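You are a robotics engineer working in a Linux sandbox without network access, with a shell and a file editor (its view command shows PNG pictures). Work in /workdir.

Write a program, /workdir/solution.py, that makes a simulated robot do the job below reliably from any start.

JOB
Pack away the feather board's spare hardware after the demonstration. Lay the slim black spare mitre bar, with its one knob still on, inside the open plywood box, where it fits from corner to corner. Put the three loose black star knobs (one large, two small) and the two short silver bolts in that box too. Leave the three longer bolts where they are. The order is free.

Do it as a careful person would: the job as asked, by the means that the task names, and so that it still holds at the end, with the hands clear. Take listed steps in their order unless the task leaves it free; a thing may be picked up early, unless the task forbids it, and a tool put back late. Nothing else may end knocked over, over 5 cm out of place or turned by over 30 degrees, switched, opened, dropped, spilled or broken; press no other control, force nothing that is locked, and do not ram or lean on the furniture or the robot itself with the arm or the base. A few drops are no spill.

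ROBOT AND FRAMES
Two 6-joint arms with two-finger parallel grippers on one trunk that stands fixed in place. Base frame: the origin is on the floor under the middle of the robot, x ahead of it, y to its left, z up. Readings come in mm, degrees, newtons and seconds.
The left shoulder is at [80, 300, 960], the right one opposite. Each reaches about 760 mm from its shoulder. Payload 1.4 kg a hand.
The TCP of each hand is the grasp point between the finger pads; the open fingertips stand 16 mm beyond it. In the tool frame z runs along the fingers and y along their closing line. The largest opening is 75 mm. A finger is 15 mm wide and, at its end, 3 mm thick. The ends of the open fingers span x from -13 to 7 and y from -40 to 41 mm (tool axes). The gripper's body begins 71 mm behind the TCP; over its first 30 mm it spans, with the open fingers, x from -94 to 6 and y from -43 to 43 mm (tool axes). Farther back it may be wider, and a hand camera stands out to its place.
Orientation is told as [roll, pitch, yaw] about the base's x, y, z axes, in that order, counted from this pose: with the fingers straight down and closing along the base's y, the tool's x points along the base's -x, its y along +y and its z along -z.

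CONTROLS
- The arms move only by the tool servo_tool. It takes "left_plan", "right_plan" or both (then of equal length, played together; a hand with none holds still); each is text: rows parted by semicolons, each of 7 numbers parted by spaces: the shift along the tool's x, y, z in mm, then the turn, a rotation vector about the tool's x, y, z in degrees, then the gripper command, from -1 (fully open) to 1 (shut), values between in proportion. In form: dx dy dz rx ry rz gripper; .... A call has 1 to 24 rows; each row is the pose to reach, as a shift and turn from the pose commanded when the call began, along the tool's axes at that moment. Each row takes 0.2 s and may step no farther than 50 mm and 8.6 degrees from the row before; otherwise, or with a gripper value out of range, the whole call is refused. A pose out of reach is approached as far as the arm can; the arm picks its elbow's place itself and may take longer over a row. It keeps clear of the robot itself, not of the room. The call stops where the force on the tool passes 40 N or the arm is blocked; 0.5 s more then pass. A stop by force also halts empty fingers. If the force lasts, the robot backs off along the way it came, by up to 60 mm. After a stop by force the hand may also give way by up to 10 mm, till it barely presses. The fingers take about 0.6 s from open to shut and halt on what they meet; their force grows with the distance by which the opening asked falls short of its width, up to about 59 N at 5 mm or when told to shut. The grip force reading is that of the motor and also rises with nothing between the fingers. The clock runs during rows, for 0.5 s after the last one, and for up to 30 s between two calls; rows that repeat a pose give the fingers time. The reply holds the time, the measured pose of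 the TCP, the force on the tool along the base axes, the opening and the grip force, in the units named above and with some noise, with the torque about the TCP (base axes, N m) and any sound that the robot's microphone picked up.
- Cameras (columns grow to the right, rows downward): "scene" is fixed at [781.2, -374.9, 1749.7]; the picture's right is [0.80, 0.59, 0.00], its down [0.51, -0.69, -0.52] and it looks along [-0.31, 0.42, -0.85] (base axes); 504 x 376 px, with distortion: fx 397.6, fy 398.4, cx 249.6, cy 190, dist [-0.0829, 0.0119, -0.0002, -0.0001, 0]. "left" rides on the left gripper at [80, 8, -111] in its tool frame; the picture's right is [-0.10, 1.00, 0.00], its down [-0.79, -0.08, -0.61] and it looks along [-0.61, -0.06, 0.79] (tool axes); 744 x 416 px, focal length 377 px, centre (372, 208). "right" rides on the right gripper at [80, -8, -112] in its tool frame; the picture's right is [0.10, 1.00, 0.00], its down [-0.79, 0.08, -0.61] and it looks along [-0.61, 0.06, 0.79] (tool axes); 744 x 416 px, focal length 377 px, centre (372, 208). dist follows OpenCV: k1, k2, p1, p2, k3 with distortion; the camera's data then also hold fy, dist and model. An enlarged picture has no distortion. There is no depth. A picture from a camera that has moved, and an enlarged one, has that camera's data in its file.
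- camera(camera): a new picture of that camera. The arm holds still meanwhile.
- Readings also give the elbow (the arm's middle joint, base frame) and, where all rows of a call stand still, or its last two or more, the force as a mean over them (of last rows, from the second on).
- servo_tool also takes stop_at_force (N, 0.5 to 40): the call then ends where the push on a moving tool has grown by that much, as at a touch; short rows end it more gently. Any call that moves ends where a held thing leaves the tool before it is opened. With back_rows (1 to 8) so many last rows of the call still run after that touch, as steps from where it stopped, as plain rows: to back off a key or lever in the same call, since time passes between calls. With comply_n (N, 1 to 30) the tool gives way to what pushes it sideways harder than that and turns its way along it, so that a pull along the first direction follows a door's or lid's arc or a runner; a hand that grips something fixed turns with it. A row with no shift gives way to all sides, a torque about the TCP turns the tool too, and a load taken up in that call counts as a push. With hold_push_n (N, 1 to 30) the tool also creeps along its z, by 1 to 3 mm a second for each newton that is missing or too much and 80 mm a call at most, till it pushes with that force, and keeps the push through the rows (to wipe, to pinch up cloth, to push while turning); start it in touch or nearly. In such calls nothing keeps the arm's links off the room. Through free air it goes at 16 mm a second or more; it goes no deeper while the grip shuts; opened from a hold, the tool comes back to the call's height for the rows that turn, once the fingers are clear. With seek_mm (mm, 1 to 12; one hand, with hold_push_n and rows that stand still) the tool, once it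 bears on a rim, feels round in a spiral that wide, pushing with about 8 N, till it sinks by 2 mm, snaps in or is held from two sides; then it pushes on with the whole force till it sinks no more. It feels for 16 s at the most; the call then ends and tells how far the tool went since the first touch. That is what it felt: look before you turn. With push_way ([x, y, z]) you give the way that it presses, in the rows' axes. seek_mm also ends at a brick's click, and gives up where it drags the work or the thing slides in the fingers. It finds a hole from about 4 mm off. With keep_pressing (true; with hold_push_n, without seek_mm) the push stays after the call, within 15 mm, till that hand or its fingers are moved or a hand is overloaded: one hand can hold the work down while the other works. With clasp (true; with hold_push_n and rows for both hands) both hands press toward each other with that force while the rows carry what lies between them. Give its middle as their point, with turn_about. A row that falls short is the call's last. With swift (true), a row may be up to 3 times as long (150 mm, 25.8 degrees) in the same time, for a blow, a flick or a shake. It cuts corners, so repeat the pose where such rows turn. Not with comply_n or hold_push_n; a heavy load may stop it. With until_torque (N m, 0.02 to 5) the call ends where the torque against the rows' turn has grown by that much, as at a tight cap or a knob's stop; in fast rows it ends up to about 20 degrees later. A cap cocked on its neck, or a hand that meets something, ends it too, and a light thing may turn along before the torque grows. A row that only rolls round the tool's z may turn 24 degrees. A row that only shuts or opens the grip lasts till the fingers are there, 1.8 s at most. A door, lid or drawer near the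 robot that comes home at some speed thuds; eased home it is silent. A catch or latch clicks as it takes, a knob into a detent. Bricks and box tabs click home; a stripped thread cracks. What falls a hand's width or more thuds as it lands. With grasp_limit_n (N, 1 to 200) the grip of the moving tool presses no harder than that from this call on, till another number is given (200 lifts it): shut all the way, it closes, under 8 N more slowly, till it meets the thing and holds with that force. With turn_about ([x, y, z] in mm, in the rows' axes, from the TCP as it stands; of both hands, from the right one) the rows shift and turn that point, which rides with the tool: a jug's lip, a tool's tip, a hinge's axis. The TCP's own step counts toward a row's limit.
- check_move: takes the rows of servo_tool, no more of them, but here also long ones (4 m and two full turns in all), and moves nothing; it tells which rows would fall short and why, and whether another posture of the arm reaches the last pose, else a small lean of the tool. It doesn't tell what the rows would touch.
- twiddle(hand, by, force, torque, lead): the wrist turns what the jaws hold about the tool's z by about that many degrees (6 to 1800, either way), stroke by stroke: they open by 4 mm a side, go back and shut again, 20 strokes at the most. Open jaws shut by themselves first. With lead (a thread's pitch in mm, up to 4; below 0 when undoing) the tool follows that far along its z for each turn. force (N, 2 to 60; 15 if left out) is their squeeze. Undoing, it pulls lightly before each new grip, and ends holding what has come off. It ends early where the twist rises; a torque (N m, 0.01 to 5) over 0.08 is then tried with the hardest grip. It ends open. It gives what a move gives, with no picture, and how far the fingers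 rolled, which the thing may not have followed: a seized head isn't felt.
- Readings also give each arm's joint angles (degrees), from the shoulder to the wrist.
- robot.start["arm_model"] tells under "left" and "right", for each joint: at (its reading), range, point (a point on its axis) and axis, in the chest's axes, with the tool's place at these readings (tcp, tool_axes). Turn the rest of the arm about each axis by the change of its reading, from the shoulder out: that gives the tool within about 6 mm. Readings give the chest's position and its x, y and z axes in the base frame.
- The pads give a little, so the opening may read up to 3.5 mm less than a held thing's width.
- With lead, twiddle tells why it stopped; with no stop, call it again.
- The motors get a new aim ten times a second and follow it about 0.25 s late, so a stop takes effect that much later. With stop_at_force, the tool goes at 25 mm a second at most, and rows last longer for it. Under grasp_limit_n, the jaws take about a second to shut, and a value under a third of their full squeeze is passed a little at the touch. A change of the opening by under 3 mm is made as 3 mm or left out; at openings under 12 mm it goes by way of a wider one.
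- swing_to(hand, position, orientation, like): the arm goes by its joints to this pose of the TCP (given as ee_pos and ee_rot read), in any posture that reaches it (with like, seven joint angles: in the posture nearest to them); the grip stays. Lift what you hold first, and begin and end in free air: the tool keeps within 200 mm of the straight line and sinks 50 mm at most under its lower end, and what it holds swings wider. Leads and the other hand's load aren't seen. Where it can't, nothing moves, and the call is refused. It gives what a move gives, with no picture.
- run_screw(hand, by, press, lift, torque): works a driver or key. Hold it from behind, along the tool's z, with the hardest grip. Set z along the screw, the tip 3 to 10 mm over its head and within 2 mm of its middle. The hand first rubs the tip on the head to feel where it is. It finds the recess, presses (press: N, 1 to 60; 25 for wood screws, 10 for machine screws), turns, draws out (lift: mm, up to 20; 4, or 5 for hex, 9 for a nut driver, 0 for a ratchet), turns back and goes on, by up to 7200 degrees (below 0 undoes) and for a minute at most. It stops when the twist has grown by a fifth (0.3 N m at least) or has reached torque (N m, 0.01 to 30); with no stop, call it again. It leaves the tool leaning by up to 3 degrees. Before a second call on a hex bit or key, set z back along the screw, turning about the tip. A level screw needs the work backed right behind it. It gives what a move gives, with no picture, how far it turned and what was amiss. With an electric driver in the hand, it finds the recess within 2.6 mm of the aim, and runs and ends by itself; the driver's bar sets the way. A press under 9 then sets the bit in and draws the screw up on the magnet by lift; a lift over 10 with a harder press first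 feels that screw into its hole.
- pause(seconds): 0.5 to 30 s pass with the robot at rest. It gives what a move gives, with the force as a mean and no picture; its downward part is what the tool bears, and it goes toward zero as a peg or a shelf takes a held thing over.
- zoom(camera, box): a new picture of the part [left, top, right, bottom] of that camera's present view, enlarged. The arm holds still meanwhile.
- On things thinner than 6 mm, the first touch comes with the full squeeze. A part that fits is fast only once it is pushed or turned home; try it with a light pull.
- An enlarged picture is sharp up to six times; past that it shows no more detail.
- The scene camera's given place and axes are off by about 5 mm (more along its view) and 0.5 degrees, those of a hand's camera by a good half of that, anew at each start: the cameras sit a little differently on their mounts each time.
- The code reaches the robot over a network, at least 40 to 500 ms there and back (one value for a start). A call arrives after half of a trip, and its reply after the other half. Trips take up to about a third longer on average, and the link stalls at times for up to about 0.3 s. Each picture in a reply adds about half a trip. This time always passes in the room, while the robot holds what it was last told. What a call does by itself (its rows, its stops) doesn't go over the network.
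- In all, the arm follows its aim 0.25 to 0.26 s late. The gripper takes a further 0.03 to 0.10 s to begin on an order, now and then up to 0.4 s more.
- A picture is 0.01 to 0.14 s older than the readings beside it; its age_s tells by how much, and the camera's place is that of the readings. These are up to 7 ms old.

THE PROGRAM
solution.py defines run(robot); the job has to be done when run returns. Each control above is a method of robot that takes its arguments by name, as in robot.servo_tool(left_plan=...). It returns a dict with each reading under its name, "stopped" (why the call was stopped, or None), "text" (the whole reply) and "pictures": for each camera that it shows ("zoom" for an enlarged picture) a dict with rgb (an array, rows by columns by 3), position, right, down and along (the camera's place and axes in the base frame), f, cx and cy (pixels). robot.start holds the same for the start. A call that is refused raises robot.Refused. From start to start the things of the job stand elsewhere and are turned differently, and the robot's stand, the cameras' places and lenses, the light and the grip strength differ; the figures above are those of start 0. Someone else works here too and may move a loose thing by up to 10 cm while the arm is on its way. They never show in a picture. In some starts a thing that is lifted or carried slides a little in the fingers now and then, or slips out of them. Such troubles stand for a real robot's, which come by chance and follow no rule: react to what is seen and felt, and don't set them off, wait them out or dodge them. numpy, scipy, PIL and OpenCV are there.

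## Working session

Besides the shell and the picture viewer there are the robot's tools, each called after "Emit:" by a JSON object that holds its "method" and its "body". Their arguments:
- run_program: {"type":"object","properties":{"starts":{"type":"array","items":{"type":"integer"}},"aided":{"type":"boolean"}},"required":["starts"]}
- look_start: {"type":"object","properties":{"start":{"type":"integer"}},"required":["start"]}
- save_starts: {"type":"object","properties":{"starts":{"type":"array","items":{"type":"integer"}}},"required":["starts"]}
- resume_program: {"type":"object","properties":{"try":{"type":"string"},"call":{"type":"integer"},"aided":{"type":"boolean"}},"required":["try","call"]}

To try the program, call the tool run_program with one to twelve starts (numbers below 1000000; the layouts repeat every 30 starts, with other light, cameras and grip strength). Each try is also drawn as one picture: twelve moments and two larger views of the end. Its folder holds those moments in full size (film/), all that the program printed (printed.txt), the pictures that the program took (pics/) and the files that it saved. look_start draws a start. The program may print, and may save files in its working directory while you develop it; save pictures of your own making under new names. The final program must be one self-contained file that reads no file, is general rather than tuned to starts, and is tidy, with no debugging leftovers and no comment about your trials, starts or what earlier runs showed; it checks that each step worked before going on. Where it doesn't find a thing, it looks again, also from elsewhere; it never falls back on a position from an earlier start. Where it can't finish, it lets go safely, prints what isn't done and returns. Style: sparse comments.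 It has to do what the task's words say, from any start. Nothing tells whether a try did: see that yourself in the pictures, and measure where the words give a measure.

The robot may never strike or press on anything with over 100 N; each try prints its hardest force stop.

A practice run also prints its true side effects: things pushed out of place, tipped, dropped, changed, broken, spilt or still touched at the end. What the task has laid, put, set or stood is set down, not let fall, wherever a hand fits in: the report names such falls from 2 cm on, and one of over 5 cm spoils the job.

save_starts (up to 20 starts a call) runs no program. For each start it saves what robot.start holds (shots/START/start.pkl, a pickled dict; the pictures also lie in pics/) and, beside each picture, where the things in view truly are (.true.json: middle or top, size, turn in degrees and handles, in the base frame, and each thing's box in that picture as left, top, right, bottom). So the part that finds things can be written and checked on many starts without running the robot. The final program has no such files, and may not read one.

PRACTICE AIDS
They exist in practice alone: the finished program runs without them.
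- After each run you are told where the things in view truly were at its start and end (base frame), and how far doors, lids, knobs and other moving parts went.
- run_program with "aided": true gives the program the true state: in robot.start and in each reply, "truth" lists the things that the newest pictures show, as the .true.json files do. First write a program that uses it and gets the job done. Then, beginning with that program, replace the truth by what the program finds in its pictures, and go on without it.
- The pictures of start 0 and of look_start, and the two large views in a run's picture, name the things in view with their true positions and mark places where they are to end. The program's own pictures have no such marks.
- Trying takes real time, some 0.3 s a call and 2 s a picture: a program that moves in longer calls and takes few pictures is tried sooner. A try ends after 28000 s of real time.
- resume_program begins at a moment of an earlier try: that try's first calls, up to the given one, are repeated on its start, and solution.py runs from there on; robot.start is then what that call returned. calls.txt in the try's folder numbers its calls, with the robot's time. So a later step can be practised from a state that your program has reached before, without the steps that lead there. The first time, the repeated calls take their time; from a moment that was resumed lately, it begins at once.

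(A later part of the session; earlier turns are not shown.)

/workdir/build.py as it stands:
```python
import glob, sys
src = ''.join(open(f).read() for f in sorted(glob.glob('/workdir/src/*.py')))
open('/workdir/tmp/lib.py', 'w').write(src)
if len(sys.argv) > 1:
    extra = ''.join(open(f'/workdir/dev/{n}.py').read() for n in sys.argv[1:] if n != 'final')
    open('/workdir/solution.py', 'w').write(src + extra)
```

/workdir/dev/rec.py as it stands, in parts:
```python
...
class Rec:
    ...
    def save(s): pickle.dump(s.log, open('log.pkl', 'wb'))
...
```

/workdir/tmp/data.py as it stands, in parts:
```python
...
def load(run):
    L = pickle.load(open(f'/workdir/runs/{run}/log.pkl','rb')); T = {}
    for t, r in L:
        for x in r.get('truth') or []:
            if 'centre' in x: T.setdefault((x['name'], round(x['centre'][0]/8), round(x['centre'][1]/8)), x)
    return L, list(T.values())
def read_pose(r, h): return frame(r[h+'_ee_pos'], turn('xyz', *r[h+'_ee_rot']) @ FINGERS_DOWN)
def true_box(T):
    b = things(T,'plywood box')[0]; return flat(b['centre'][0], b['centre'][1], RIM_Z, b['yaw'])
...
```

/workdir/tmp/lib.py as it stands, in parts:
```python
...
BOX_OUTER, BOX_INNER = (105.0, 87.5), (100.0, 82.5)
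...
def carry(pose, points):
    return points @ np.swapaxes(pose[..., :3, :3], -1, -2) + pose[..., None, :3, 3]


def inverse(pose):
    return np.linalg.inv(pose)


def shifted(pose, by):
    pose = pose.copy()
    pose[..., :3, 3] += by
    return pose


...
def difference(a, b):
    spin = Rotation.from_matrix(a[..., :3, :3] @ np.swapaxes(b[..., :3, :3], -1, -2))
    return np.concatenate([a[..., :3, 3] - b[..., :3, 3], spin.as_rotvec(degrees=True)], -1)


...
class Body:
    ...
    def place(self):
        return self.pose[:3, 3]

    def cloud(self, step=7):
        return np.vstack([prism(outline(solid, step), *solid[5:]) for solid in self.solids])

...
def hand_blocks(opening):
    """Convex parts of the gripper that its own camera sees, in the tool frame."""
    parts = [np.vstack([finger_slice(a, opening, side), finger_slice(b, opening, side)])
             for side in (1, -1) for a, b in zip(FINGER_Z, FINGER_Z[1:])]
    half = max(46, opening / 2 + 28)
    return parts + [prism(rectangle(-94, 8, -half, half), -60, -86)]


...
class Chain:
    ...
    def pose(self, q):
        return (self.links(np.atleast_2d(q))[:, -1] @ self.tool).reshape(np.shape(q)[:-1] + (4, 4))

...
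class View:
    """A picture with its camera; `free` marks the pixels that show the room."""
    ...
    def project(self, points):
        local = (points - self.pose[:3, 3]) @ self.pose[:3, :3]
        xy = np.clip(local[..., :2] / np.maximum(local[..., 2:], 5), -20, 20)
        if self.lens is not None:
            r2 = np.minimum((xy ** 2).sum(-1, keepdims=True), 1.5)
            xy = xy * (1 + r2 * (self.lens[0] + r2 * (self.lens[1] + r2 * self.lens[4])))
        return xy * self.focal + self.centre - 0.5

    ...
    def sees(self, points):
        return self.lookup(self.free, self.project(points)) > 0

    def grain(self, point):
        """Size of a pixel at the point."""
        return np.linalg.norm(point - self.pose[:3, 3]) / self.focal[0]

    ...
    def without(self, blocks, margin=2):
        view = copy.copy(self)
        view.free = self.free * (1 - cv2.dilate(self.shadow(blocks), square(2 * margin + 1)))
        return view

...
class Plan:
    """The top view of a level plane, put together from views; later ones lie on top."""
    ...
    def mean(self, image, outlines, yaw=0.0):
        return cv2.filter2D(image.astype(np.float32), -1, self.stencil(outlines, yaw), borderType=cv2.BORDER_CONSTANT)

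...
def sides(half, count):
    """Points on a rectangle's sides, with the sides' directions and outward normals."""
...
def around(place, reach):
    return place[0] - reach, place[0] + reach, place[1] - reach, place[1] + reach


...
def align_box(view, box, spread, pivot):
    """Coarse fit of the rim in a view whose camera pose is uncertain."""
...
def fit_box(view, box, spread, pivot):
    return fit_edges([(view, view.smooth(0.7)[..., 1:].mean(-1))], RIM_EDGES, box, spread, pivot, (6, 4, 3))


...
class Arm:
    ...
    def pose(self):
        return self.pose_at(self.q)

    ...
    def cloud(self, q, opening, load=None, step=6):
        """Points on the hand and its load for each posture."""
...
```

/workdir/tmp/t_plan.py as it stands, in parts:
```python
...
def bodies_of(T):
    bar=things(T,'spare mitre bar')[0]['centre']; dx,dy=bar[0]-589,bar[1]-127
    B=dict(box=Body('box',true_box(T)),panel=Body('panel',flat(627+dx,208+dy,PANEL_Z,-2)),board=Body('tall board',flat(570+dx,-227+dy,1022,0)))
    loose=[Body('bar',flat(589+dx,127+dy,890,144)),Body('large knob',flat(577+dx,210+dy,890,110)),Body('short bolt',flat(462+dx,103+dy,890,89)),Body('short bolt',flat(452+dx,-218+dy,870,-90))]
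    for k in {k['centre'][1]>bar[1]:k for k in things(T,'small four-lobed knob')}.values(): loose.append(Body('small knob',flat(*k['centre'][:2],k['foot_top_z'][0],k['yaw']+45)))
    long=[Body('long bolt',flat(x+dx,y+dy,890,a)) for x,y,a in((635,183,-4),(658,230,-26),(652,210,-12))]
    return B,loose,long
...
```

```bash
cd /workdir && cat src/d_plan.py dev/rec.py dev/tiles.py tmp/data.py tmp/t_plan.py
```

```text
# ---------------------------------------------------------------- planning

# For each kind: where along it and how high it is gripped, the fingertips' height, the range of
# widths that it reads between the fingers, and the period of its equivalent headings.
Hold = namedtuple('Hold', 'along height tips widths period')
HOLDS = {
    'bar': Hold(16, 5, 1.0, (14, 23), 360),
    'large knob': Hold(0, 23, 12.0, (38, 57), 36),
    'small knob': Hold(0, 21, 11.0, (28, 47), 90),
    'short bolt': Hold(-4, 4, 0.3, (3, 14.5), 180),
}
Move = namedtuple('Move', 'pose way opening cost')


def optimise(cost, low, high, count=500, rounds=4):
    """Random search, narrowing in on the best samples."""
    low, high = np.array(low, float), np.array(high, float)
    random = np.random.default_rng(1)
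    samples = random.uniform(low, high, (3 * count, len(low)))
    for spread in 0.14 * 0.55 ** np.arange(rounds):
        costs = cost(*samples.T)
        best = samples[np.argsort(costs)[:20]]
        samples = best[np.arange(count) % 20] + spread * (high - low) * random.normal(size=(count, len(low)))
        samples = np.clip(np.vstack([best, samples]), low, high)
    return best[0], costs.min()


def crowding(clouds, bodies):
    """Cost of coming near bodies; touching the job's own things matters less."""
    costs = 0
    for body in bodies:
        gap = body.gap(clouds)
        weight, scale = (14, 2.5) if body.kind in HOLDS else (45, 3.5)
        costs = costs + weight * np.exp(-gap.clip(0) / scale) - 25 * gap.clip(None, 0)
    return costs


def way_out(poses, slant):
    """Shift for each mm of height gained, between straight up and back along the fingers."""
    back = poses[..., :3, 2] / poses[..., 2:3, 2]
    return np.asarray(slant)[..., None] * back * [1, 1, 0] + [0, 0, 1]


def effort(arm, poses, ways, rises, openings, bodies, load=None):
    """Cost of reaching the poses from above, along the ways."""
    q, spare = arm.postures(poses)
    spare = np.minimum(spare, arm.postures(shifted(poses, ways * np.reshape(rises, (-1, 1))), q)[1])
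    costs = np.where(spare > 0, 12 * np.exp(-np.abs(spare) / 3), 5000 - spare)
    able = spare > 0
    if able.any():
        cloud = arm.cloud(q[able], np.broadcast_to(openings, able.shape)[able], load)
        lift = (ways * np.reshape(rises, (-1, 1)))[able, None].astype(np.float32)
        costs[able] += crowding(np.concatenate([cloud + part * lift for part in (0, 0.2, 0.4, 0.65, 1)], 1), bodies)
    return costs


def natural_lean(arm, point):
    return float(np.interp(arm.bearing(point)[0], [440, 520, 590, 640], [14, 24, 36, 45]))


def grasp_pose(thing, rotation, opening, along=None):
    """The pose that has the thing between the pads and the lower fingertip at its height."""
    hold = HOLDS[thing.kind]
    spot = carry(thing.pose, np.array([[hold.along if along is None else along, 0, hold.height]]))[0]
    z = (thing.place[2] + hold.tips + 16 * -rotation[..., 2, 2] + 6 * np.abs(rotation[..., 2, 0])
         + (opening / 2 + 2) * np.abs(rotation[..., 2, 1]))
    root, slope = rotation @ np.array([-7.0, 0, 0]), rotation @ np.array([0.44, 0, 1])
    pad = root + slope * ((spot[2] - z - root[..., 2]) / slope[..., 2])[..., None]
    return frame(np.concatenate([spot[:2] - pad[..., :2], np.asarray(z)[..., None]], -1), rotation)


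def plan_grasp(arm, thing, bodies, wanted_lean):
    hold = HOLDS[thing.kind]
    toward = arm.bearing(thing.place)[1]
    square = yaw_of(thing.pose) + {'bar': 180, 'large knob': 90}.get(thing.kind, 0)
    twist = {'bar': 0, 'short bolt': 15}.get(thing.kind, 180)

    def build(heading, lean, sway, slant, slack):
        askew = wrap(toward + heading - square, hold.period)
        heading = toward + heading - askew + np.clip(askew, -twist, twist)
        opening = np.minimum(hold.widths[1] + slack, WIDEST)
        poses = grasp_pose(thing, attitude(heading, lean, sway), opening)
        return poses, way_out(poses, slant), opening, np.abs(wrap(heading - square, hold.period))

    def cost(heading, lean, sway, slant, slack):
        poses, ways, opening, askew = build(heading, lean, sway, slant, slack)
        return (effort(arm, poses, ways, HOVER_Z - poses[:, 2, 3], opening, bodies + [thing])
                + (2.0 if thing.kind == 'bar' else 0.25) * np.abs(lean - wanted_lean) + 0.04 * sway ** 2
                + 0.006 * askew ** 2 + 4 * (1 - slant) + 6 * np.exp(-slack / 7) + 0.02 * np.abs(heading))

    best, least = optimise(cost, [-130, -10, -32, 0, 0], [130, 48, 32, 1, 22], 250)
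    return Move(*build(*best)[:3], least)


def held_pose(thing, grasp):
    """Where a thing sits in the fingers once they have shut on it and squared it."""
    x_axis, y_axis, z_axis = grasp[:3, :3].T
    heading, lean = np.degrees(np.arctan2(-y_axis[0], y_axis[1])), np.degrees(np.arctan2(-x_axis[2], -z_axis[2]))
    square = yaw_of(thing.pose)
    if thing.kind != 'large knob':
        square += wrap(heading - square, min(HOLDS[thing.kind].period, 180))
    settled = Body(thing.kind, flat(*thing.place, square))
    return inverse(grasp_pose(settled, attitude(heading, lean), 0)) @ settled.pose


def plan_placing(arm, box, bodies, more):
    """A pose that sets the arm's load down in the box, sparing room if more knobs are to come."""
    load = arm.load
    opening = min(arm.opening + 10, WIDEST)
    lean_now = np.degrees(np.arctan2(-load.pose[0, 2], -load.pose[2, 2]))
    lowest = np.vstack([carry(load.pose, load.cloud()), finger_slice(16, opening, 1), finger_slice(16, opening, -1)])
    toward = arm.bearing(box.place)[1]
    room = np.c_[tuple(grid(np.arange(-60, 61, 5), np.arange(-45, 46, 5)))]
    spots = carry(box.pose, at_height(room, FLOOR_Z + 10 - RIM_Z))[:, None]
    room = room[np.min([body.gap(spots) for body in bodies], 0) > 13]
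    hog = {'bar': 0, 'short bolt': 38}.get(load.kind, 60)
    # Limits of x, y, heading, tilt, slant and height, and what tilt costs.
    reach, tilt, slant, above, level = {'bar': ((15, 15), 8, 0, 0, 0.5),
                                        'short bolt': ((85, 68), 35, 1, 12, 0.008)}.get(load.kind, ((78, 60), 18, 1, 0, 0.06))

    def build(x, y, heading, lean, sway, slant, above):
        rotation = attitude(toward + heading, lean_now + lean, sway)
        position = np.stack([x, y, 0 * x], -1) @ box.pose[:3, :3].T + box.place - rotation @ load.place
        position[..., 2] = FLOOR_Z + above - (rotation[..., 2, :] @ lowest.T).min(-1)
        poses = frame(position, rotation)
        return poses, way_out(poses, slant)

    def cost(x, y, heading, lean, sway, slant, above):
        poses, ways = build(x, y, heading, lean, sway, slant, above)
        outside = (np.abs(carry(inverse(box.pose) @ poses, lowest)[..., :2]) - BOX_INNER).max((1, 2)).clip(0)
        taken = ((hog - np.hypot(x[:, None] - room[:, 0], y[:, None] - room[:, 1])) / 20).clip(0, 1).sum(1)
        return (effort(arm, poses, ways, RIM_Z + 14 - FLOOR_Z - above, opening, bodies, load) + 100 * outside
                + level * lean ** 2 + min(level, 0.08) * sway ** 2 + 0.01 * np.abs(heading) + 2 * slant
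                + 1.2 * above + SPARE * taken * more)

    high = np.array([*reach, 75, tilt, tilt, slant, above])
    best, least = optimise(cost, high * [-1, -1, -1, -1, -1, 0, 0], high, 400, 6)
    return Move(*build(*best), opening, least)


SPARE = 0.1
def plan_route(arm, goal, bodies, opening, near_edge):
    """Postures that lead to the goal posture clear of the bodies, low and over the table."""
    start, ends = arm.q, arm.pose_at(np.array([arm.q, goal]))
    shares = np.linspace(0, 1, 9)[1:, None, None]

    def legs(postures):
        q = np.concatenate([a + shares * (b - a) for a, b in zip(postures, postures[1:])]).swapaxes(0, 1)
        cloud = arm.cloud(q.reshape(-1, 6), opening, arm.load, 12)
        gaps = np.min([body.gap(cloud, 40.0) for body in bodies], 0).reshape(len(q), -1)
        places = arm.pose_at(q.reshape(-1, 6))[:, :3, 3].reshape(len(q), -1, 3)
        outside = (near_edge + 25 - places[..., 0].min(1)).clip(0) * (arm.load is not None)
        length = np.linalg.norm(np.diff(places, axis=1), axis=2).sum(1)
        return gaps, 0.01 * length + 0.03 * (places[..., 2].max(1) - HOVER_Z).clip(0) + 0.2 * outside

    def detours(*samples):
        postures, spares = [np.tile(start, (len(samples[0]), 1))], []
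        for share, back, up in (samples[:3], samples[3:]):
            poses = arm.pose_at(start + share[:, None] * (goal - start))
            inward = unit((arm.shoulder - poses[:, :3, 3]) * [1, 1, 0])
            q, spare = arm.postures(shifted(poses, inward * back[:, None] + np.outer(up, [0, 0, 1])),
                                    start + share[:, None] * (goal - start))
            postures.append(q)
            spares.append(spare)
        return postures + [np.tile(goal, (len(samples[0]), 1))], np.min(spares, 0)

    def cost(*samples):
        postures, spare = detours(*samples)
        gaps, costs = legs(postures)
        return costs + 30 * np.exp(-gaps.clip(-15) / 7).sum(1) + np.where(spare > 0, 0, 5000 - spare)

    direct = legs([start[None], goal[None]])[0][0]
    if direct[:-1].min() >= min(22, direct[-1]):
        return [goal]
    best = optimise(cost, [0, 0, 0, 0.5, 0, 0], [0.5, 230, 110, 1, 230, 110], 50)[0]
    postures, spare = detours(*best[:, None])
    if spare[0] < 0 or legs(postures)[0].min() < min(3, direct[0] - 1, direct[-1] - 1):
        raise Trouble(f'no free way for the {arm.side} arm')
    return [q[0] for q in postures[1:]]




import pickle, time, traceback
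class Rec:
    def __init__(s, robot):
        s._r = robot; s.start = robot.start; s.Refused = robot.Refused; s.log = [('start', {}, robot.start)]; s.truth = robot.start.get('truth')
    def __getattr__(s, name):
        def call(**kw):
            r = getattr(s._r, name)(**kw); s.log.append((name, kw, r))
            if r.get('truth'): s.truth = r['truth']
            return r
        return call
    def save(s): pickle.dump(s.log, open('log.pkl', 'wb'))
def note(*a):
    with open('notes.txt', 'a') as f, np.printoptions(precision=1, suppress=True, linewidth=200): print(*a, file=f)
def run(robot):
    robot = Rec(robot)
    for side, s in (('left', 1), ('right', -1)):
        arm = Arm(robot, side)
        goal = shifted(arm.pose, [0, 0, 95]); arm.glide(goal, 25); note('up', difference(arm.pose, goal))
        goal = frame((250, s * 430, 1030), attitude(s * 30, 10))
        arm.sweep(arm.postures(goal[None])[0], 32); note('park', difference(arm.pose, goal))
        arm.glide(goal); note('again', difference(arm.pose, goal), arm.sag)
    wide = View(robot.camera(camera='scene')['pictures']['scene'])
    px = wide.project(at_height(np.c_[tuple(grid(np.arange(370, 741, 15), np.arange(-440, 481, 15)))], 900.))
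    px = px[((px >= 0) & (px < wide.size)).all(1)]
    size = wide.size // 3
    lo, hi = px.min(0), px.max(0)
    n = np.ceil((hi - lo - 24) / (size - 24)).astype(int)
    for x in np.linspace(lo[0], hi[0] - size[0], n[0]):
        for y in np.linspace(lo[1], hi[1] - size[1], n[1]):
            c = np.clip([x, y], 0, wide.size - size).astype(int)
            if ((px > c + 12) & (px < c + size - 12)).all(1).sum() > 10:
                robot.zoom(camera='scene', box=[int(v) for v in (*c, *(c + size))])
    robot.save()
import sys, pickle, json, glob; sys.path.insert(0,'/workdir/tmp')
from lib import *
from PIL import Image
np.set_printoptions(suppress=True, linewidth=200, precision=1)
def things(T, name): return [t for t in T if t['name'] == name and 'centre' in t]
def load(run):
    L = pickle.load(open(f'/workdir/runs/{run}/log.pkl','rb')); T = {}
    for t, r in L:
        for x in r.get('truth') or []:
            if 'centre' in x: T.setdefault((x['name'], round(x['centre'][0]/8), round(x['centre'][1]/8)), x)
    return L, list(T.values())
def read_pose(r, h): return frame(r[h+'_ee_pos'], turn('xyz', *r[h+'_ee_rot']) @ FINGERS_DOWN)
def true_box(T):
    b = things(T,'plywood box')[0]; return flat(b['centre'][0], b['centre'][1], RIM_Z, b['yaw'])
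def save(ims, cols, name='a', width=None):
    h = max(i.shape[0] for i in ims); w = max(i.shape[1] for i in ims)
    ims = [np.pad(np.clip(i,0,255).astype(np.uint8), ((0,h-i.shape[0]),(0,w-i.shape[1]),(0,0))) for i in ims]
    while len(ims) % cols: ims.append(ims[0]*0)
    im = np.vstack([np.hstack(ims[k:k+cols]) for k in range(0,len(ims),cols)])
    if width: im = cv2.resize(im, (width, im.shape[0]*width//im.shape[1]), interpolation=cv2.INTER_AREA)
    Image.fromarray(im).save(f'/workdir/tmp/{name}.png')
from data import *
import time, os, lib
lib.SPARE=float(os.environ.get('SP',0.1))
class Fake:
    def __init__(s,start): s.start=start
def truth_of(i):
    T={}
    for f in glob.glob(f'/workdir/shots/{i}/pics/000_*.true.json')+glob.glob(f'/workdir/shots/{(i+30)%60}/pics/000_*.true.json'):
        for x in json.load(open(f))['things']:
            if 'centre' in x: T.setdefault((x['name'], round(x['centre'][0]/8), round(x['centre'][1]/8)), x)
    return list(T.values())
def bodies_of(T):
    bar=things(T,'spare mitre bar')[0]['centre']; dx,dy=bar[0]-589,bar[1]-127
    B=dict(box=Body('box',true_box(T)),panel=Body('panel',flat(627+dx,208+dy,PANEL_Z,-2)),board=Body('tall board',flat(570+dx,-227+dy,1022,0)))
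    loose=[Body('bar',flat(589+dx,127+dy,890,144)),Body('large knob',flat(577+dx,210+dy,890,110)),Body('short bolt',flat(462+dx,103+dy,890,89)),Body('short bolt',flat(452+dx,-218+dy,870,-90))]
    for k in {k['centre'][1]>bar[1]:k for k in things(T,'small four-lobed knob')}.values(): loose.append(Body('small knob',flat(*k['centre'][:2],k['foot_top_z'][0],k['yaw']+45)))
    long=[Body('long bolt',flat(x+dx,y+dy,890,a)) for x,y,a in((635,183,-4),(658,230,-26),(652,210,-12))]
    return B,loose,long
def angles(p):
    x,y,z=p[:3,:3].T
    return np.degrees([np.arctan2(-y[0],y[1]),np.arctan2(-x[2],-z[2]),np.arcsin(y[2])])
if __name__=='__main__':
  for i in map(int,sys.argv[1:]):
    s=pickle.load(open(f'/workdir/shots/{i}/start.pkl','rb')); B,loose,long=bodies_of(truth_of(i))
    arms={h:Arm(Fake(s),h) for h in('left','right')}; box=B['box']; packed=[]
    print('start',i,box.place,round(yaw_of(box.pose)),len(loose))
    loose.sort(key=lambda t:(['bar','large knob','small knob','short bolt'].index(t.kind),t.place[1]))
    while loose:
        t=loose.pop(0); arm=arms['left' if t.place[1]>box.place[1] else 'right']; t0=time.time()
        others=[box,B['board']]+loose+long+packed+([B['panel']] if t.place[2]<880 else [])
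        lean=natural_lean(arm,box.place)
        if t.kind=='bar': lean=max(lean,natural_lean(arm,t.place))
        g=plan_grasp(arm,t,others,lean); t1=time.time()
        q=arm.postures(g.pose[None])[0]; gap=min((o.gap(arm.cloud(q,g.opening))[0],o.kind) for o in others)
        arm.load=Body(t.kind,held_pose(t,g.pose)); arm.opening={'bar':18,'large knob':48,'small knob':34,'short bolt':7}[t.kind]
        p=plan_placing(arm,box,others,t.kind!='bar' and any('knob' in x.kind for x in loose)); t2=time.time()
        q=arm.postures(p.pose[None])[0]; gap2=min((o.gap(arm.cloud(q,p.opening,arm.load))[0],o.kind) for o in others)
        fin=p.pose@arm.load.pose
        hov=arm.postures(np.array([shifted(g.pose,g.way*(HOVER_Z-g.pose[2,3])),shifted(p.pose,p.way*(RIM_Z+16-FLOOR_Z))]))[0]
        arm.angles=hov[0]
        try: r=[arm.pose_at(x)[:3,3].round() for x in plan_route(arm,hov[1],others,arm.opening,B['board'].place[0]-140)[:-1]]
        except Trouble as e: r=e
        print(f" {t.kind:10s} {arm.side[0]} pick {g.cost:5.1f} {angles(g.pose).round()} o{g.opening:.0f} gap {gap[0]:.0f} {gap[1]} | put {p.cost:5.1f} {angles(p.pose).round()} at {(inverse(box.pose)@fin)[:2,3].round()} z{fin[2,3]-875:.0f} tilt {tilt_of(fin):.0f} gap {gap2[0]:.0f} {gap2[1]} {r if isinstance(r,Exception) else ''}",flush=True)
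        packed.append(Body(t.kind,levelled(fin,FLOOR_Z))); arm.load=None
    im=np.zeros((200,230,3),np.uint8)
    for k,b in enumerate([box]+packed):
        for bl in b.blocks(): cv2.polylines(im,[np.rint(carry(inverse(box.pose),bl)[:len(bl)//2,:2]+[115,100]).astype(np.int32)],True,(255,255,255))
        cv2.putText(im,str(k or i),tuple(np.rint(carry(inverse(box.pose),b.place[None])[0,:2]+[115,100]).astype(int)),0,.4,(255,255,0))
    Image.fromarray(im).save(f'/workdir/tmp/pack_{i:02d}.png')
```

View /workdir/start0/pics/000_scene.png

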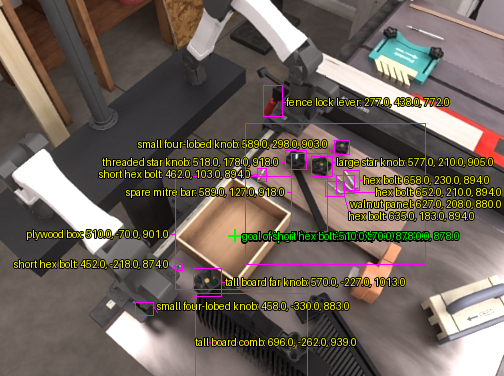

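```bash
cd /workdir && cat tmp/t8.py tmp/scenes.py tmp/views.py tmp/t3.py tmp/t4.py tmp/t5.py; ls runs; ls runs/008_start1 runs/008_start1/pics | head -60; cat shots/0/pics/000_scene.true.json | head -c 3000
```

```text
from data import *
from t_plan import bodies_of
import time
S=pickle.load(open('/workdir/tmp/scenes.pkl','rb'))
def near(b,cands):
    c=min(cands,key=lambda c:apart(c.pose,b.pose)); return c if apart(c.pose,b.pose)<12 else None
for n,wide,tiles,T in S:
    B,loose,long=bodies_of(T); t0=time.time()
    box=B['box']; k=B['board'].place; hide=[np.vstack(box.blocks())]+B['board'].blocks()
    area=(k[0]-140,k[0]+160,k[1]-190,k[1]+570)
    bars=find_bars([wide.without(hide)],PANEL_Z,area)
    hide+=loose[0].blocks()
    on=lambda b:(B['panel'].gap(b.place[None,None]*[1,1,0]+[0,0,880.])[0]<5)==(b.place[2]>880)
    V=[v.without(hide) for v in [wide]+tiles]
    knobs=[(v,b) for z in(TABLE_Z,PANEL_Z) for v,b in find_knobs(V,z,area) if on(b)]; t1=time.time()
    s=f'{n} bars {[round(float(v),2) for v,b in bars]} K:'
    for v,b in knobs:
        c=near(b,loose); s+=f" {v:.2f}{b.kind[0]}"+(f"({b.holes[0]:.2f},{b.holes[1]:.2f}){'' if c.kind==b.kind else '!!'}{wrap(yaw_of(b.pose)-yaw_of(c.pose),72 if c.kind[0]=='l' else 90):.0f}" if c else f"FALSE{(b.place-k)[:2]}")
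    V=[v.without(sum((b.blocks() for _,b in knobs),[]),3) for v in V]
    bolts=[(v,b) for z in(TABLE_Z,PANEL_Z) for v,b in find_bolts(V,z,area) if on(b)]
    s+=' B:'
    for v,b in sorted(bolts,key=lambda x:-x[0])[:5]:
        c=near(b,loose); s+=f" {v:.2f}"+(f"ok{(b.place-c.place)[:2].round()}{wrap(yaw_of(b.pose)-yaw_of(c.pose),360):.0f}" if c else f"F{(b.place-k)[:2].round()}")
    print(s,'%.0f %.0f'%(t1-t0,time.time()-t1),flush=True)
from data import *
from t_plan import truth_of, bodies_of
def scene_sets():
    out=[]
    for d in sorted(glob.glob('/workdir/runs/010_start*')+glob.glob('/workdir/runs/008_start*')):
        L=pickle.load(open(d+'/log.pkl','rb')); n=int(d.split('start')[1])
        pics=[e[-1]['pictures'] for e in L[1:] if e[-1].get('pictures') and (e[0] in('camera','zoom') or e[0].startswith('scene'))]
        wide=[View(p['scene']) for p in pics if 'scene' in p and 'zoom' not in p][0]; tiles=[View(p['zoom']) for p in pics if 'zoom' in p]
        T=truth_of(n); tb=true_box(T)
        p,_,_=fit_box(wide,tb,(20,20,20,.4,.4,1),tb[:3,3]); cor=frame(tb[:3,3]-p[:3,3])
        for v in [wide]+tiles: v.pose=cor@v.pose
        for v in tiles:
            g=np.stack(grid(np.arange(5,500,10),np.arange(5,372,10)),-1); ray=np.c_[(g+.5-v.centre)/v.focal,np.ones(len(g))]
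            px=wide.project(carry(v.pose,ray*900)); a=wide.lookup(wide.rgb.mean(-1),px); v.rgb*=np.median(a[a>0])/np.median(v.lookup(v.rgb.mean(-1),g)[a>0])
        out.append((n,wide,tiles,T))
    return out
if __name__=='__main__':
    S=scene_sets(); pickle.dump(S,open('/workdir/tmp/scenes.pkl','wb'))
    ims=[]
    for n,wide,tiles,T in S:
        B,_,_=bodies_of(T); k=B['board'].place
        p=Plan([wide]+tiles,890,np.array([-180,330,-230,650])+np.repeat(k[:2],2),1.6); im=(255*(p.rgb.clip(0,255)/255)**.7).astype(np.uint8).transpose(1,0,2)[::-1,::-1].copy()
        cv2.putText(im,f'{n} {len(tiles)}',(5,20),0,.7,(255,255,0),2); ims.append(im)
    save(ims[:12],3)
from data import *
from t3 import hand_views
import os
RUNS=['008_start1','008_start5','008_start10','008_start13','008_start15','008_start29']
def calibrated(run):
    """views with (nearly) true camera poses"""
    f=f'/workdir/tmp/cal_{run}.pkl'
    L,T=load(run); tb=true_box(T); out=[]
    v=View(L[0][1]['pictures']['scene'])
    p,_,_=fit_edges([rim_sight(v)],tb,np.array([10,10,10,.5,.5,.5]),v.pose[:3,3],(6,4,3,2)); cor=tb@inverse(p)
    for t,r in L:
        if t.startswith('scene'):
            v=View(r['pictures'].get('zoom') or r['pictures']['scene']); v.pose=cor@v.pose; out.append((t,v,None))
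    H=list(hand_views(run)); ch={h:Chain(L[0][1]['arm_model'][h],np.array(L[0][1]['chest position'])) for h in('left','right')}
    for side in ('left','right'):
        obs=[]
        for t,h,v,tool,last,_ in H:
            if h!=side or v.sees(carry(tb,sides(BOX_OUTER,10)[0])).mean()<0.55: continue
            sp=np.array([9,9,9,3,3,3.]); p=align_box(v,tb,sp,tool[:3,3]); p,share,n=fit_edges([rim_sight(v)],p,sp,tool[:3,3],(6,4,3))
            if share>.9: obs.append((np.array(last[h+'_joint angles'])[ch[h].joints],tb@inverse(p)@tool))
        def res(x): return np.r_[np.concatenate([difference(shifted(ch[side].pose(q+x[:6]),x[6:]),m)/[2,2,2,.3,.3,.3] for q,m in obs]),x[:6]/2,x[6:]/3]
        x=least_squares(res,np.zeros(9)).x
        for t,h,v,tool,last,_ in H:
            if h==side:
                true=shifted(ch[h].pose(np.array(last[h+'_joint angles'])[ch[h].joints]+x[:6]),x[6:])
                v.pose=true@inverse(tool)@v.pose; out.append((t,v,true))
    return out,T
def wire(im,v,blocks,scale=1,off=(0,0),col=(0,255,0)):
    for b in blocks:
        n=len(b)//2
        for i,j in [(k,(k+1)%n) for k in range(n)]+[(n+k,n+(k+1)%n) for k in range(n)]+([(k,n+k) for k in range(n)] if n<9 else []):
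            seg=np.linspace(b[i],b[j],8)
            if ((seg-v.pose[:3,3])@v.pose[:3,2]).min()<10: continue
            q=(v.project(seg)+.5-off)*scale-.5
            cv2.polylines(im,[np.rint(q*16).astype(np.int32)],False,col,1,cv2.LINE_AA,4)
def gam(rgb,g=.55): return (255*(rgb/255.)**g).astype(np.uint8)
if __name__=='__main__':
    pickle.dump({r:calibrated(r) for r in RUNS},open('/workdir/tmp/cal.pkl','wb'))
from data import *
import time
def hand_views(run):
    L,T=load(run); last=None
    for t,r in L:
        if 'left_ee_pos' in r: last=r
        for h in ('left','right'):
            if t!='start' and h in r.get('pictures',{}):
                v=View(r['pictures'][h]); tool=read_pose(last,h)
                v.free&=~v.shadow([carry(tool,b) for b in hand_blocks(last[h+'_opening'])],6)&1
                yield t,h,v,tool,last,T
if __name__=='__main__':
  ims=[]
  for run in ['006_start0','006_start6','006_start7','008_start1','008_start5','008_start10','008_start13','008_start15','008_start29']:
    for t,h,v,tool,last,T in hand_views(run):
        tb=true_box(T)
        vis=v.sees(carry(tb,sides(BOX_OUTER,10)[0])).mean()
        if vis<0.3: continue
        t0=time.time()
        spread=np.array([9,9,9,3,3,3.]); 
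        p=align_box(v,tb,spread,tool[:3,3])
        p,share,n=fit_edges([rim_sight(v)],p,spread,tool[:3,3],(6,4,3))
        cor=tb@inverse(p)
        print(run,t[:14],'vis %.2f'%vis,tool[:3,3],difference(cor@tool,tool),round(share,2),n,'%.1fs'%(time.time()-t0))
        if share<0.8 and len(ims)<12:
            im=v.rgb.copy(); im[v.free==0]//=2
            for q in v.project(carry(p,rim_edges(p)[0])): cv2.circle(im,tuple(np.rint(q).astype(int)),1,(255,0,0),-1)
            ims.append(im)
  if ims: save(ims,3,width=1800)
from views import *
C=pickle.load(open('tmp/cal.pkl','rb'))
model=[prism(rectangle(-8,262,-22,22),870,998),prism(circle(27),998,1029),prism(circle(27,254),998,1029),prism(rectangle(55,150,-15,15),998,1068),
 prism(rectangle(10,262,-50,-22),870,998)]
ims=[]
for run,tags in (('008_start29',['right:survey','right:small fo']),('008_start1',['right:survey']),('008_start10',['right:survey'])):
    V,T=C[run]; k=things(T,'tall board far knob')[0]['centre']; B=flat(k[0],k[1],0,0)
    for t,v,tool in V:
        if any(t.startswith(x) for x in tags) and len(ims)<6 and v.sees(np.array([[k[0]+50,k[1],950.]]))[0]:
            im=gam(v.rgb); wire(im,v,[carry(B,b) for b in model]); ims.append(im[::-1,::-1].copy())
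save(ims,2)
from views import *
C=pickle.load(open('tmp/cal.pkl','rb'))
def gridded(im,area,step,every=20):
    im=im.copy()
    for x in range(int(np.ceil(area[0]/every))*every,int(area[1]),every):
        c=int((x-area[0])/step); im[::3,c]=(0,255,0) if x else (255,0,0); cv2.putText(im,str(x),(c+1,10),0,.33,(255,255,0))
    for y in range(int(np.ceil(area[2]/every))*every,int(area[3]),every):
        c=int((y-area[2])/step); im[c,::3]=(0,255,0) if y else (255,0,0); cv2.putText(im,str(y),(0,c-1),0,.33,(255,255,0))
    return im
if __name__=='__main__':
  ims=[]
  for run,z in (('008_start29',998),('008_start29',1050),('008_start10',998),('008_start10',1022),('008_start1',998),('008_start15',998)):
    V,T=C[run]; k=things(T,'tall board far knob')[0]['centre']
    vs=[v for t,v,_ in V if t.startswith('scene')]
    print(run,vs[0].pose[:3,3]-[k[0],k[1],0])
    a=np.array([-50,300,-90,70]); p=Plan(vs,z,a+[k[0],k[0],k[1],k[1]],.4)
    ims.append(gridded(gam(np.clip(p.rgb,0,255),.5),a,.4))
  save(ims,2)
002_start1
004_start0
005_start13
006_start0
006_start6
006_start7
007_start6
008_start1
008_start10
008_start13
008_start15
008_start29
008_start5
009_start0
009_start2
010_start0
010_start11
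010_start12
010_start14
010_start2
010_start22
010_start3
010_start4
010_start6
010_start7
010_start8
010_start9
runs/008_start1:
calls.txt
film
film.png
log.pkl
moves.txt
pics
printed.txt
solution.py

runs/008_start1/pics:
000_left.json
000_left.png
000_right.json
000_right.png
000_scene.json
000_scene.png
006_scene.json
006_scene.png
007_zoom.json
007_zoom.png
008_zoom.json
008_zoom.png
009_zoom.json
009_zoom.png
010_zoom.json
010_zoom.png
012_left.json
012_left.png
015_left.json
015_left.png
017_left.json
017_left.png
019_left.json
019_left.png
022_left.json
022_left.png
025_left.json
025_left.png
028_left.json
028_left.png
030_left.json
030_left.png
032_left.json
032_left.png
036_right.json
036_right.png
038_right.json
038_right.png
041_right.json
041_right.png
043_right.json
043_right.png
045_right.json
045_right.png
049_right.json
049_right.png
052_right.json
052_right.png
{"time_s": 0.0, "things": [{"name": "spare mitre bar", "centre": [589.0, 127.0, 918.0], "size": [215.0, 19.0, 56.0], "yaw": 144.0, "tilt": 0, "foot_top_z": [890.0, 946.0], "box": [291, 153, 327, 231]}, {"name": "plywood box", "top": [510.0, -70.0, 875.0], "size": [194.0, 160.0], "yaw": 90.0}, {"name": "large star knob", "centre": [577.0, 210.0, 905.0], "size": [52.0, 53.0, 30.0], "yaw": 110.0, "tilt": 0, "foot_top_z": [890.0, 920.0], "handles": [[578.0, 208.0, 911.0]], "box": [311, 156, 332, 176]}, {"name": "plywood box", "centre": [510.0, -70.0, 901.0], "size": [210.0, 175.0, 63.0], "yaw": 90.0, "tilt": 0, "foot_top_z": [870.0, 933.0], "box": [175, 176, 291, 289]}, {"name": "small four-lobed knob", "centre": [458.0, -330.0, 883.0], "size": [44.0, 44.0, 27.0], "yaw": 56.0, "tilt": 0, "foot_top_z": [870.0, 897.0], "handles": [[458.0, -330.0, 889.0]], "box": [135, 302, 153, 315]}, {"name": "small four-lobed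 knob", "centre": [589.0, 298.0, 903.0], "size": [44.0, 44.0, 27.0], "yaw": 71.0, "tilt": 0, "foot_top_z": [890.0, 917.0], "handles": [[589.0, 298.0, 909.0]], "box": [334, 140, 349, 154]}, {"name": "short hex bolt", "centre": [462.0, 103.0, 894.0], "size": [13.0, 11.0, 34.0], "yaw": 179.0, "tilt": 95, "foot_top_z": [884.0, 904.0], "box": [257, 168, 266, 181]}, {"name": "short hex bolt", "centre": [452.0, -218.0, 874.0], "size": [13.0, 11.0, 34.0], "yaw": -180.0, "tilt": 95, "foot_top_z": [865.0, 884.0], "box": [175, 263, 182, 270]}, {"name": "threaded star knob", "centre": [518.0, 178.0, 918.0], "size": [53.0, 50.0, 26.0], "yaw": 144.0, "tilt": 0, "foot_top_z": [905.0, 931.0], "handles": [[518.0, 178.0, 923.0]], "box": [285, 150, 306, 169]}, {"name": "fence lock lever", "centre": [277.0, 438.0, 772.0], "handles": [[266.0, 438.0, 739.0]], "moves": "turns", "axis": [0.0, 1.0, 0.0], "pivot": [298.0, 438.0, 835.0], "now": -0.0, "shut_open": [0.0, 70.0], "box": [263, 85, 282, 116]}, {"name": "tall board far knob", "centre": [570.0, -227.0, 1013.0], "handles": [[570.0, -227.0, 1014.0]], "moves": "turns", "axis": [0.0, 0.0, -1.0], "pivot": [570.0, -227.0, 998.0], "now": 0.0, "shut_open": [0.0, 270.0], "box": [193, 268, 221, 296]}, {"name": "walnut panel", "centre": [627.0, 208.0, 880.0], "size": [246.0, 406.0, 20.0], "yaw": 88.0, "tilt": 0, "foot_top_z": [870.0, 890.0], "box": [245, 123, 425, 264]}, {"name": "hex bolt", "centre": [635.0, 183.0, 894.0], "size": [13.0, 11.0, 55.0], "yaw": -94.0, "tilt": 93, "foot_top_z": [885.0, 904.0], "box": [325, 181, 344, 196]}, {"name": "hex bolt", "centre": [658.0, 230.0, 894.0], "size": [13.0, 11.0, 60.0], "yaw": -116.0, "tilt": 93, "foot_top_z": [885.0, 904.0], "box": [343, 170, 359, 190]}, {"name": "hex bolt", "centre": [652.0, 210.0, 894.0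], "size": [13.0, 11.0, 60.0], "yaw": -102.0, "tilt": 93, "foot_top_z": [885.0, 904.0], "box": [336, 175, 354, 193]}, {"name": "tall board comb", "centre": [696.0, -262.0, 939.0], "moves": "slides", "axis": [0.83, 0.56, 0.0], "now": 0.0, "shut_open": [0.0, 9.0], "box": [195, 29
```

```bash
cd /workdir && python3 build.py && rm -f tmp/cal.pkl && cat > tmp/views.py <<'EOF'
from data import *
RUNS=['008_start1','008_start5','008_start10','008_start13','008_start15','008_start29']
def calibrated(run):
    L,T=load(run); tb=true_box(T); out=[]; H=[]; last=None
    ch={h:Chain(L[0][1]['arm_model'][h],np.array(L[0][1]['chest position'])) for h in('left','right')}
    for t,r in L:
        if 'left_ee_pos' in r: last=r
        for h in ('left','right'):
            if t!='start' and h in r.get('pictures',{}):
                tool=read_pose(last,h)
                H.append((t,h,View(r['pictures'][h]).without([carry(tool,b) for b in hand_blocks(last[h+'_opening'])],7),tool,last))
    for side in ('left','right'):
        obs=[]
        for t,h,v,tool,last in H:
            if h!=side or v.sees(carry(tb,sides(BOX_OUTER,10)[0])).mean()<0.55: continue
            sp=np.array([9,9,9,3,3,3.]); p=align_box(v,tb,sp,tool[:3,3]); p,share,n=fit_box(v,p,sp,tool[:3,3])
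            if share>.9: obs.append((np.array(last[h+'_joint angles'])[ch[h].joints],tb@inverse(p)@tool))
        def res(x): return np.r_[np.concatenate([difference(shifted(ch[side].pose(q+x[:6]),x[6:]),m)/[2,2,2,.3,.3,.3] for q,m in obs]),x[:6]/2,x[6:]/3]
        x=least_squares(res,np.zeros(9)).x
        for t,h,v,tool,last in H:
            if h==side:
                true=shifted(ch[h].pose(np.array(last[h+'_joint angles'])[ch[h].joints]+x[:6]),x[6:])
                v.pose=true@inverse(tool)@v.pose; v.rgb=v.rgb.astype(np.uint8); out.append((t,v,true))
    return out,T
def wire(im,v,blocks,scale=1,off=(0,0),col=(0,255,0)):
    for b in blocks:
        n=len(b)//2
        for i,j in [(k,(k+1)%n) for k in range(n)]+[(n+k,n+(k+1)%n) for k in range(n)]+([(k,n+k) for k in range(n)] if n<9 else []):
            seg=np.linspace(b[i],b[j],8)
            if ((seg-v.pose[:3,3])@v.pose[:3,2]).min()<10: continue
            q=(v.project(seg)+.5-off)*scale-.5
            cv2.polylines(im,[np.rint(q*16).astype(np.int32)],False,col,1,cv2.LINE_AA,4)
def gam(rgb,g=.55): return (255*(np.clip(rgb,0,255)/255.)**g).astype(np.uint8)
def hands():
    C=pickle.load(open('/workdir/tmp/cal.pkl','rb'))
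    for V,T in C.values():
        for t,v,_ in V: v.rgb=v.rgb.astype(np.float32)
    return C
if __name__=='__main__':
    C={r:calibrated(r) for r in RUNS}
    pickle.dump(C,open('/workdir/tmp/cal.pkl','wb'))
    print([(t,p[:3,3].round()) for t,v,p in C[RUNS[0]][0]])
EOF
cd tmp && time python3 views.py
```

```text
[('left:survey', array([ 334.,  303., 1080.])), ('left:survey', array([ 433.,  284., 1133.])), ('left:survey', array([ 327.,  192., 1080.])), ('left:box', array([ 363.,   78., 1103.])), ('left:box', array([ 452.,   13., 1017.])), ('left:spare mitre bar', array([ 495.,  198., 1035.])), ('left:large star knob', array([540., 264., 985.])), ('left:small four-lobed knob', array([415., 324., 978.])), ('left:short hex bolt', array([429., 166., 983.])), ('right:survey', array([ 341., -303., 1079.])), ('right:survey', array([ 442., -284., 1127.])), ('right:survey', array([ 335., -192., 1077.])), ('right:box', array([ 362., -119., 1097.])), ('right:box', array([ 455.,  -63., 1006.])), ('right:small four-lobed knob', array([ 436., -282.,  957.])), ('right:short hex bolt', array([ 425., -182.,  953.]))]
real	0m13.113s
user	0m12.107s
sys	0m1.018s
```

```bash
cd /workdir/tmp && cat > t9.py <<'EOF'
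from views import *
C=hands(); ims=[]
for run in ['008_start1','008_start13','008_start29']:
    V,T=C[run]
    for t,v,p in V:
        if 'bolt' in t or 'small' in t: 
            im=gam(v.rgb,.75)[::-1,::-1].copy(); cv2.putText(im,run[4:]+' '+t,(5,20),0,.6,(255,255,0),2); ims.append(im)
save(ims,3,width=2000)
EOF
python3 t9.py
```

```text
(no output)
```

View /workdir/tmp/a.png

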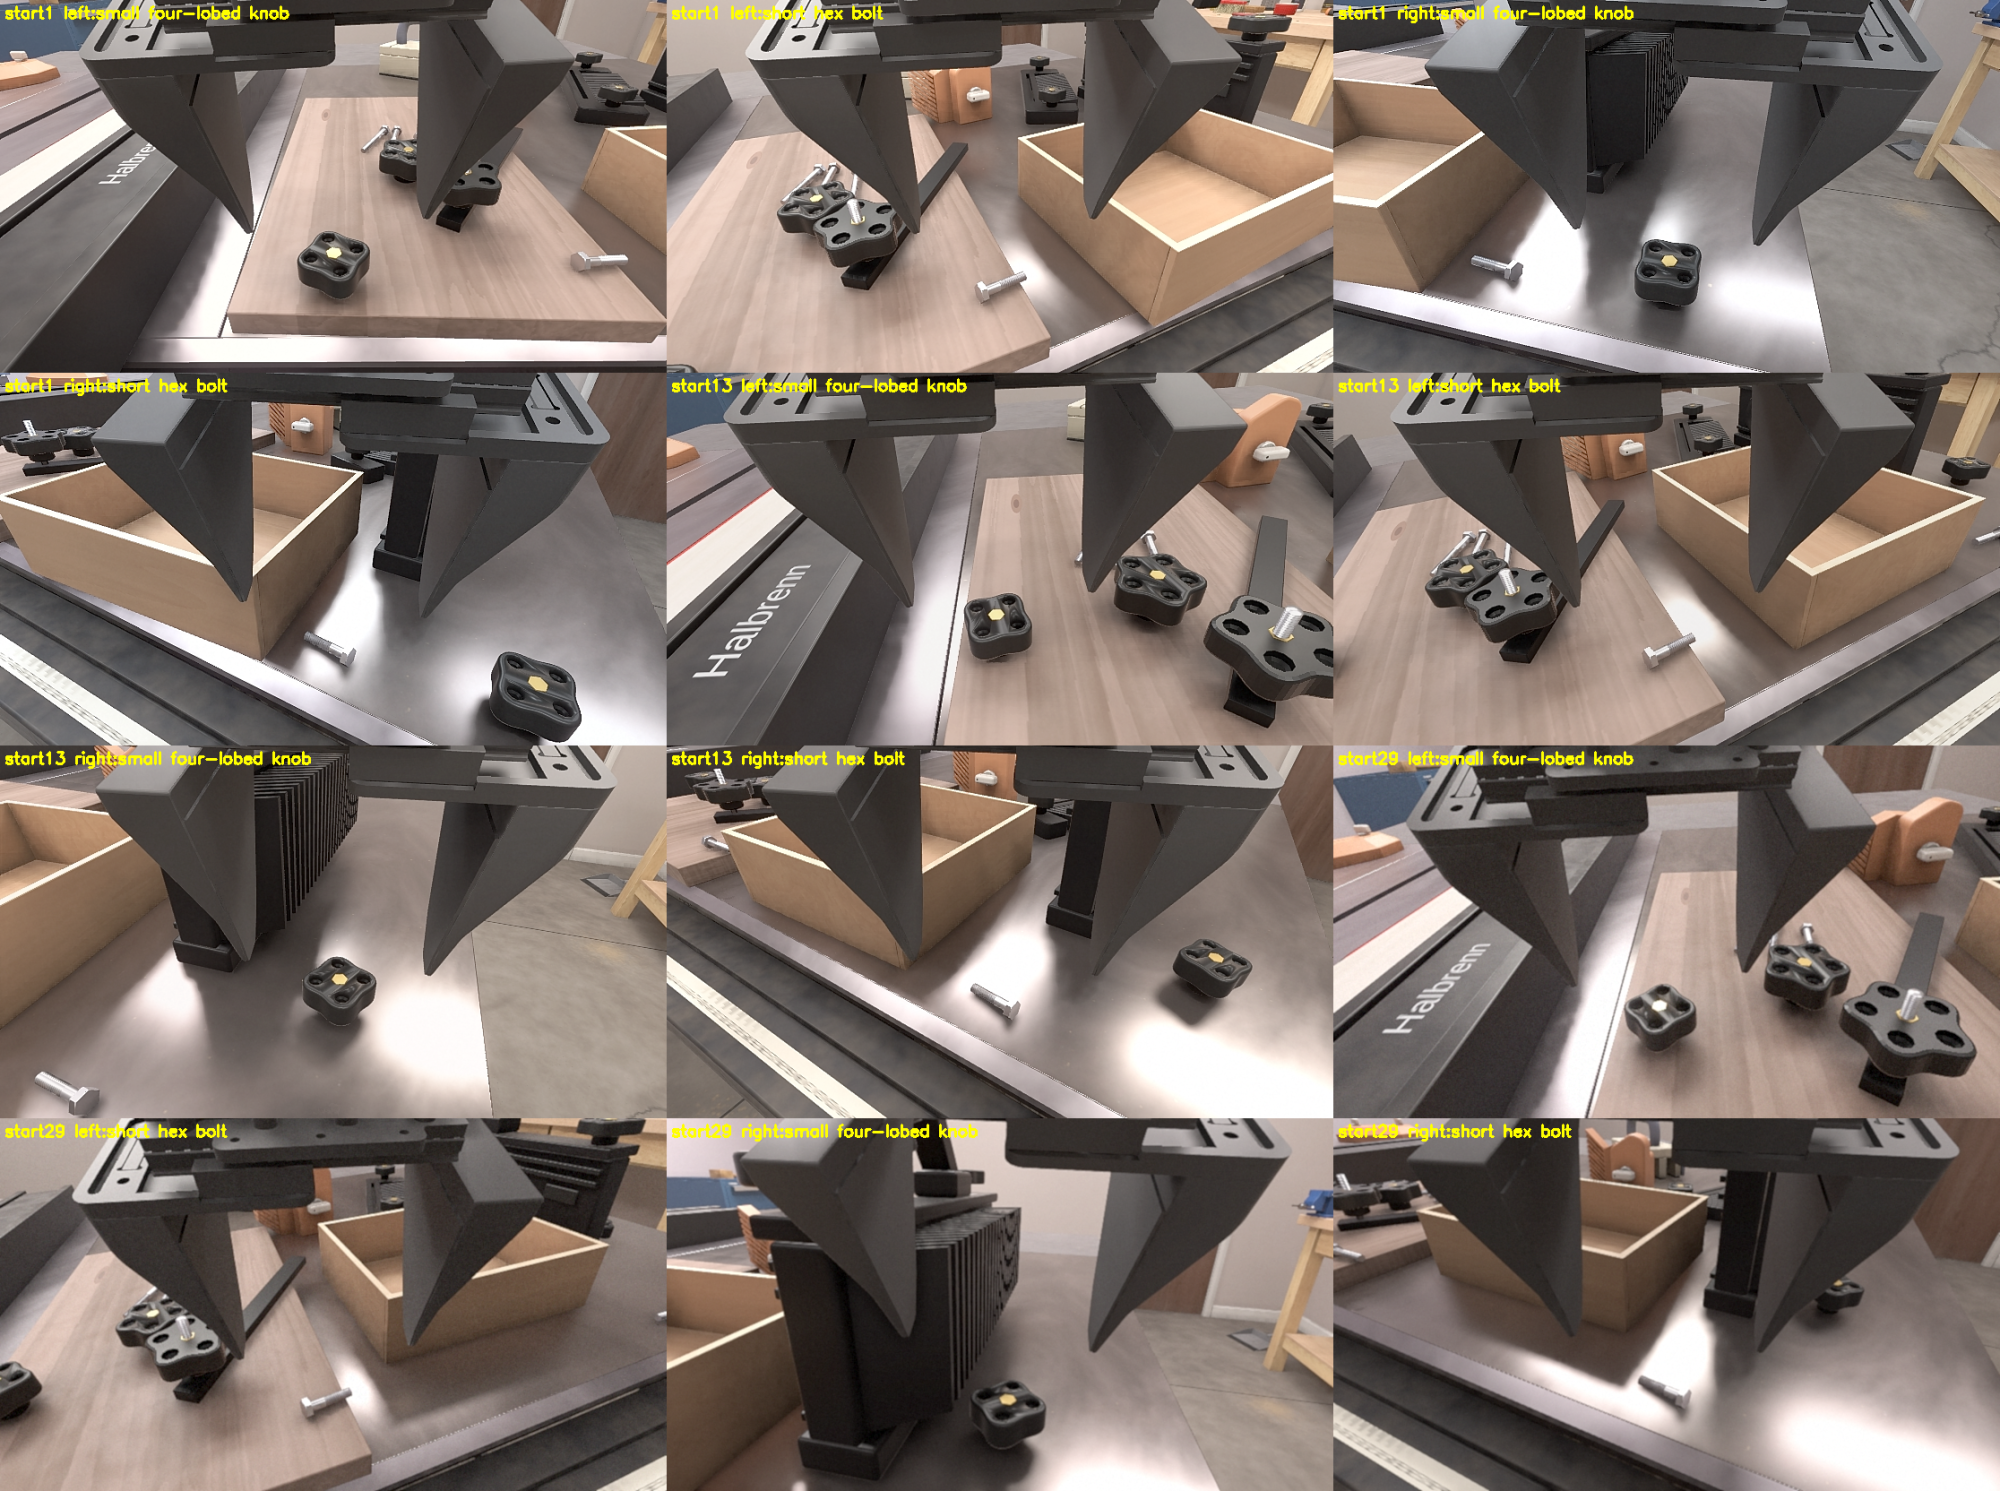

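```bash
cd /workdir/tmp && cat > t10.py <<'EOF'
from views import *
from t_plan import bodies_of
C=hands(); ims=[]
for run,(V,T) in C.items():
    B,loose,long=bodies_of(T)
    for t,v,p in V:
        for b in loose:
            if b.kind=='short bolt' and v.sees(carry(b.pose,b.cloud())).all() and v.grain(b.place)<1.1:
                pl=Plan([v],b.place[2]+4.5,around(b.place,35),.5)
                im=gam(pl.rgb,.8); cv2.putText(im,f'{run[9:]} {v.grain(b.place):.2f}',(2,12),0,.4,(255,255,0)); ims.append(im)
S=pickle.load(open('scenes.pkl','rb'))
for n,wide,tiles,T in S:
    B,loose,long=bodies_of(T)
    for b in loose+long[2:]:
        if 'bolt' in b.kind:
            pl=Plan([wide]+tiles,b.place[2]+4.5,around(b.place,35),.5)
            im=gam(pl.rgb,.8); cv2.putText(im,f'S{n}',(2,12),0,.4,(0,255,0)); ims.append(im)
print(len(ims)); save(ims,14)
EOF
python3 t10.py
```

```text
97
```

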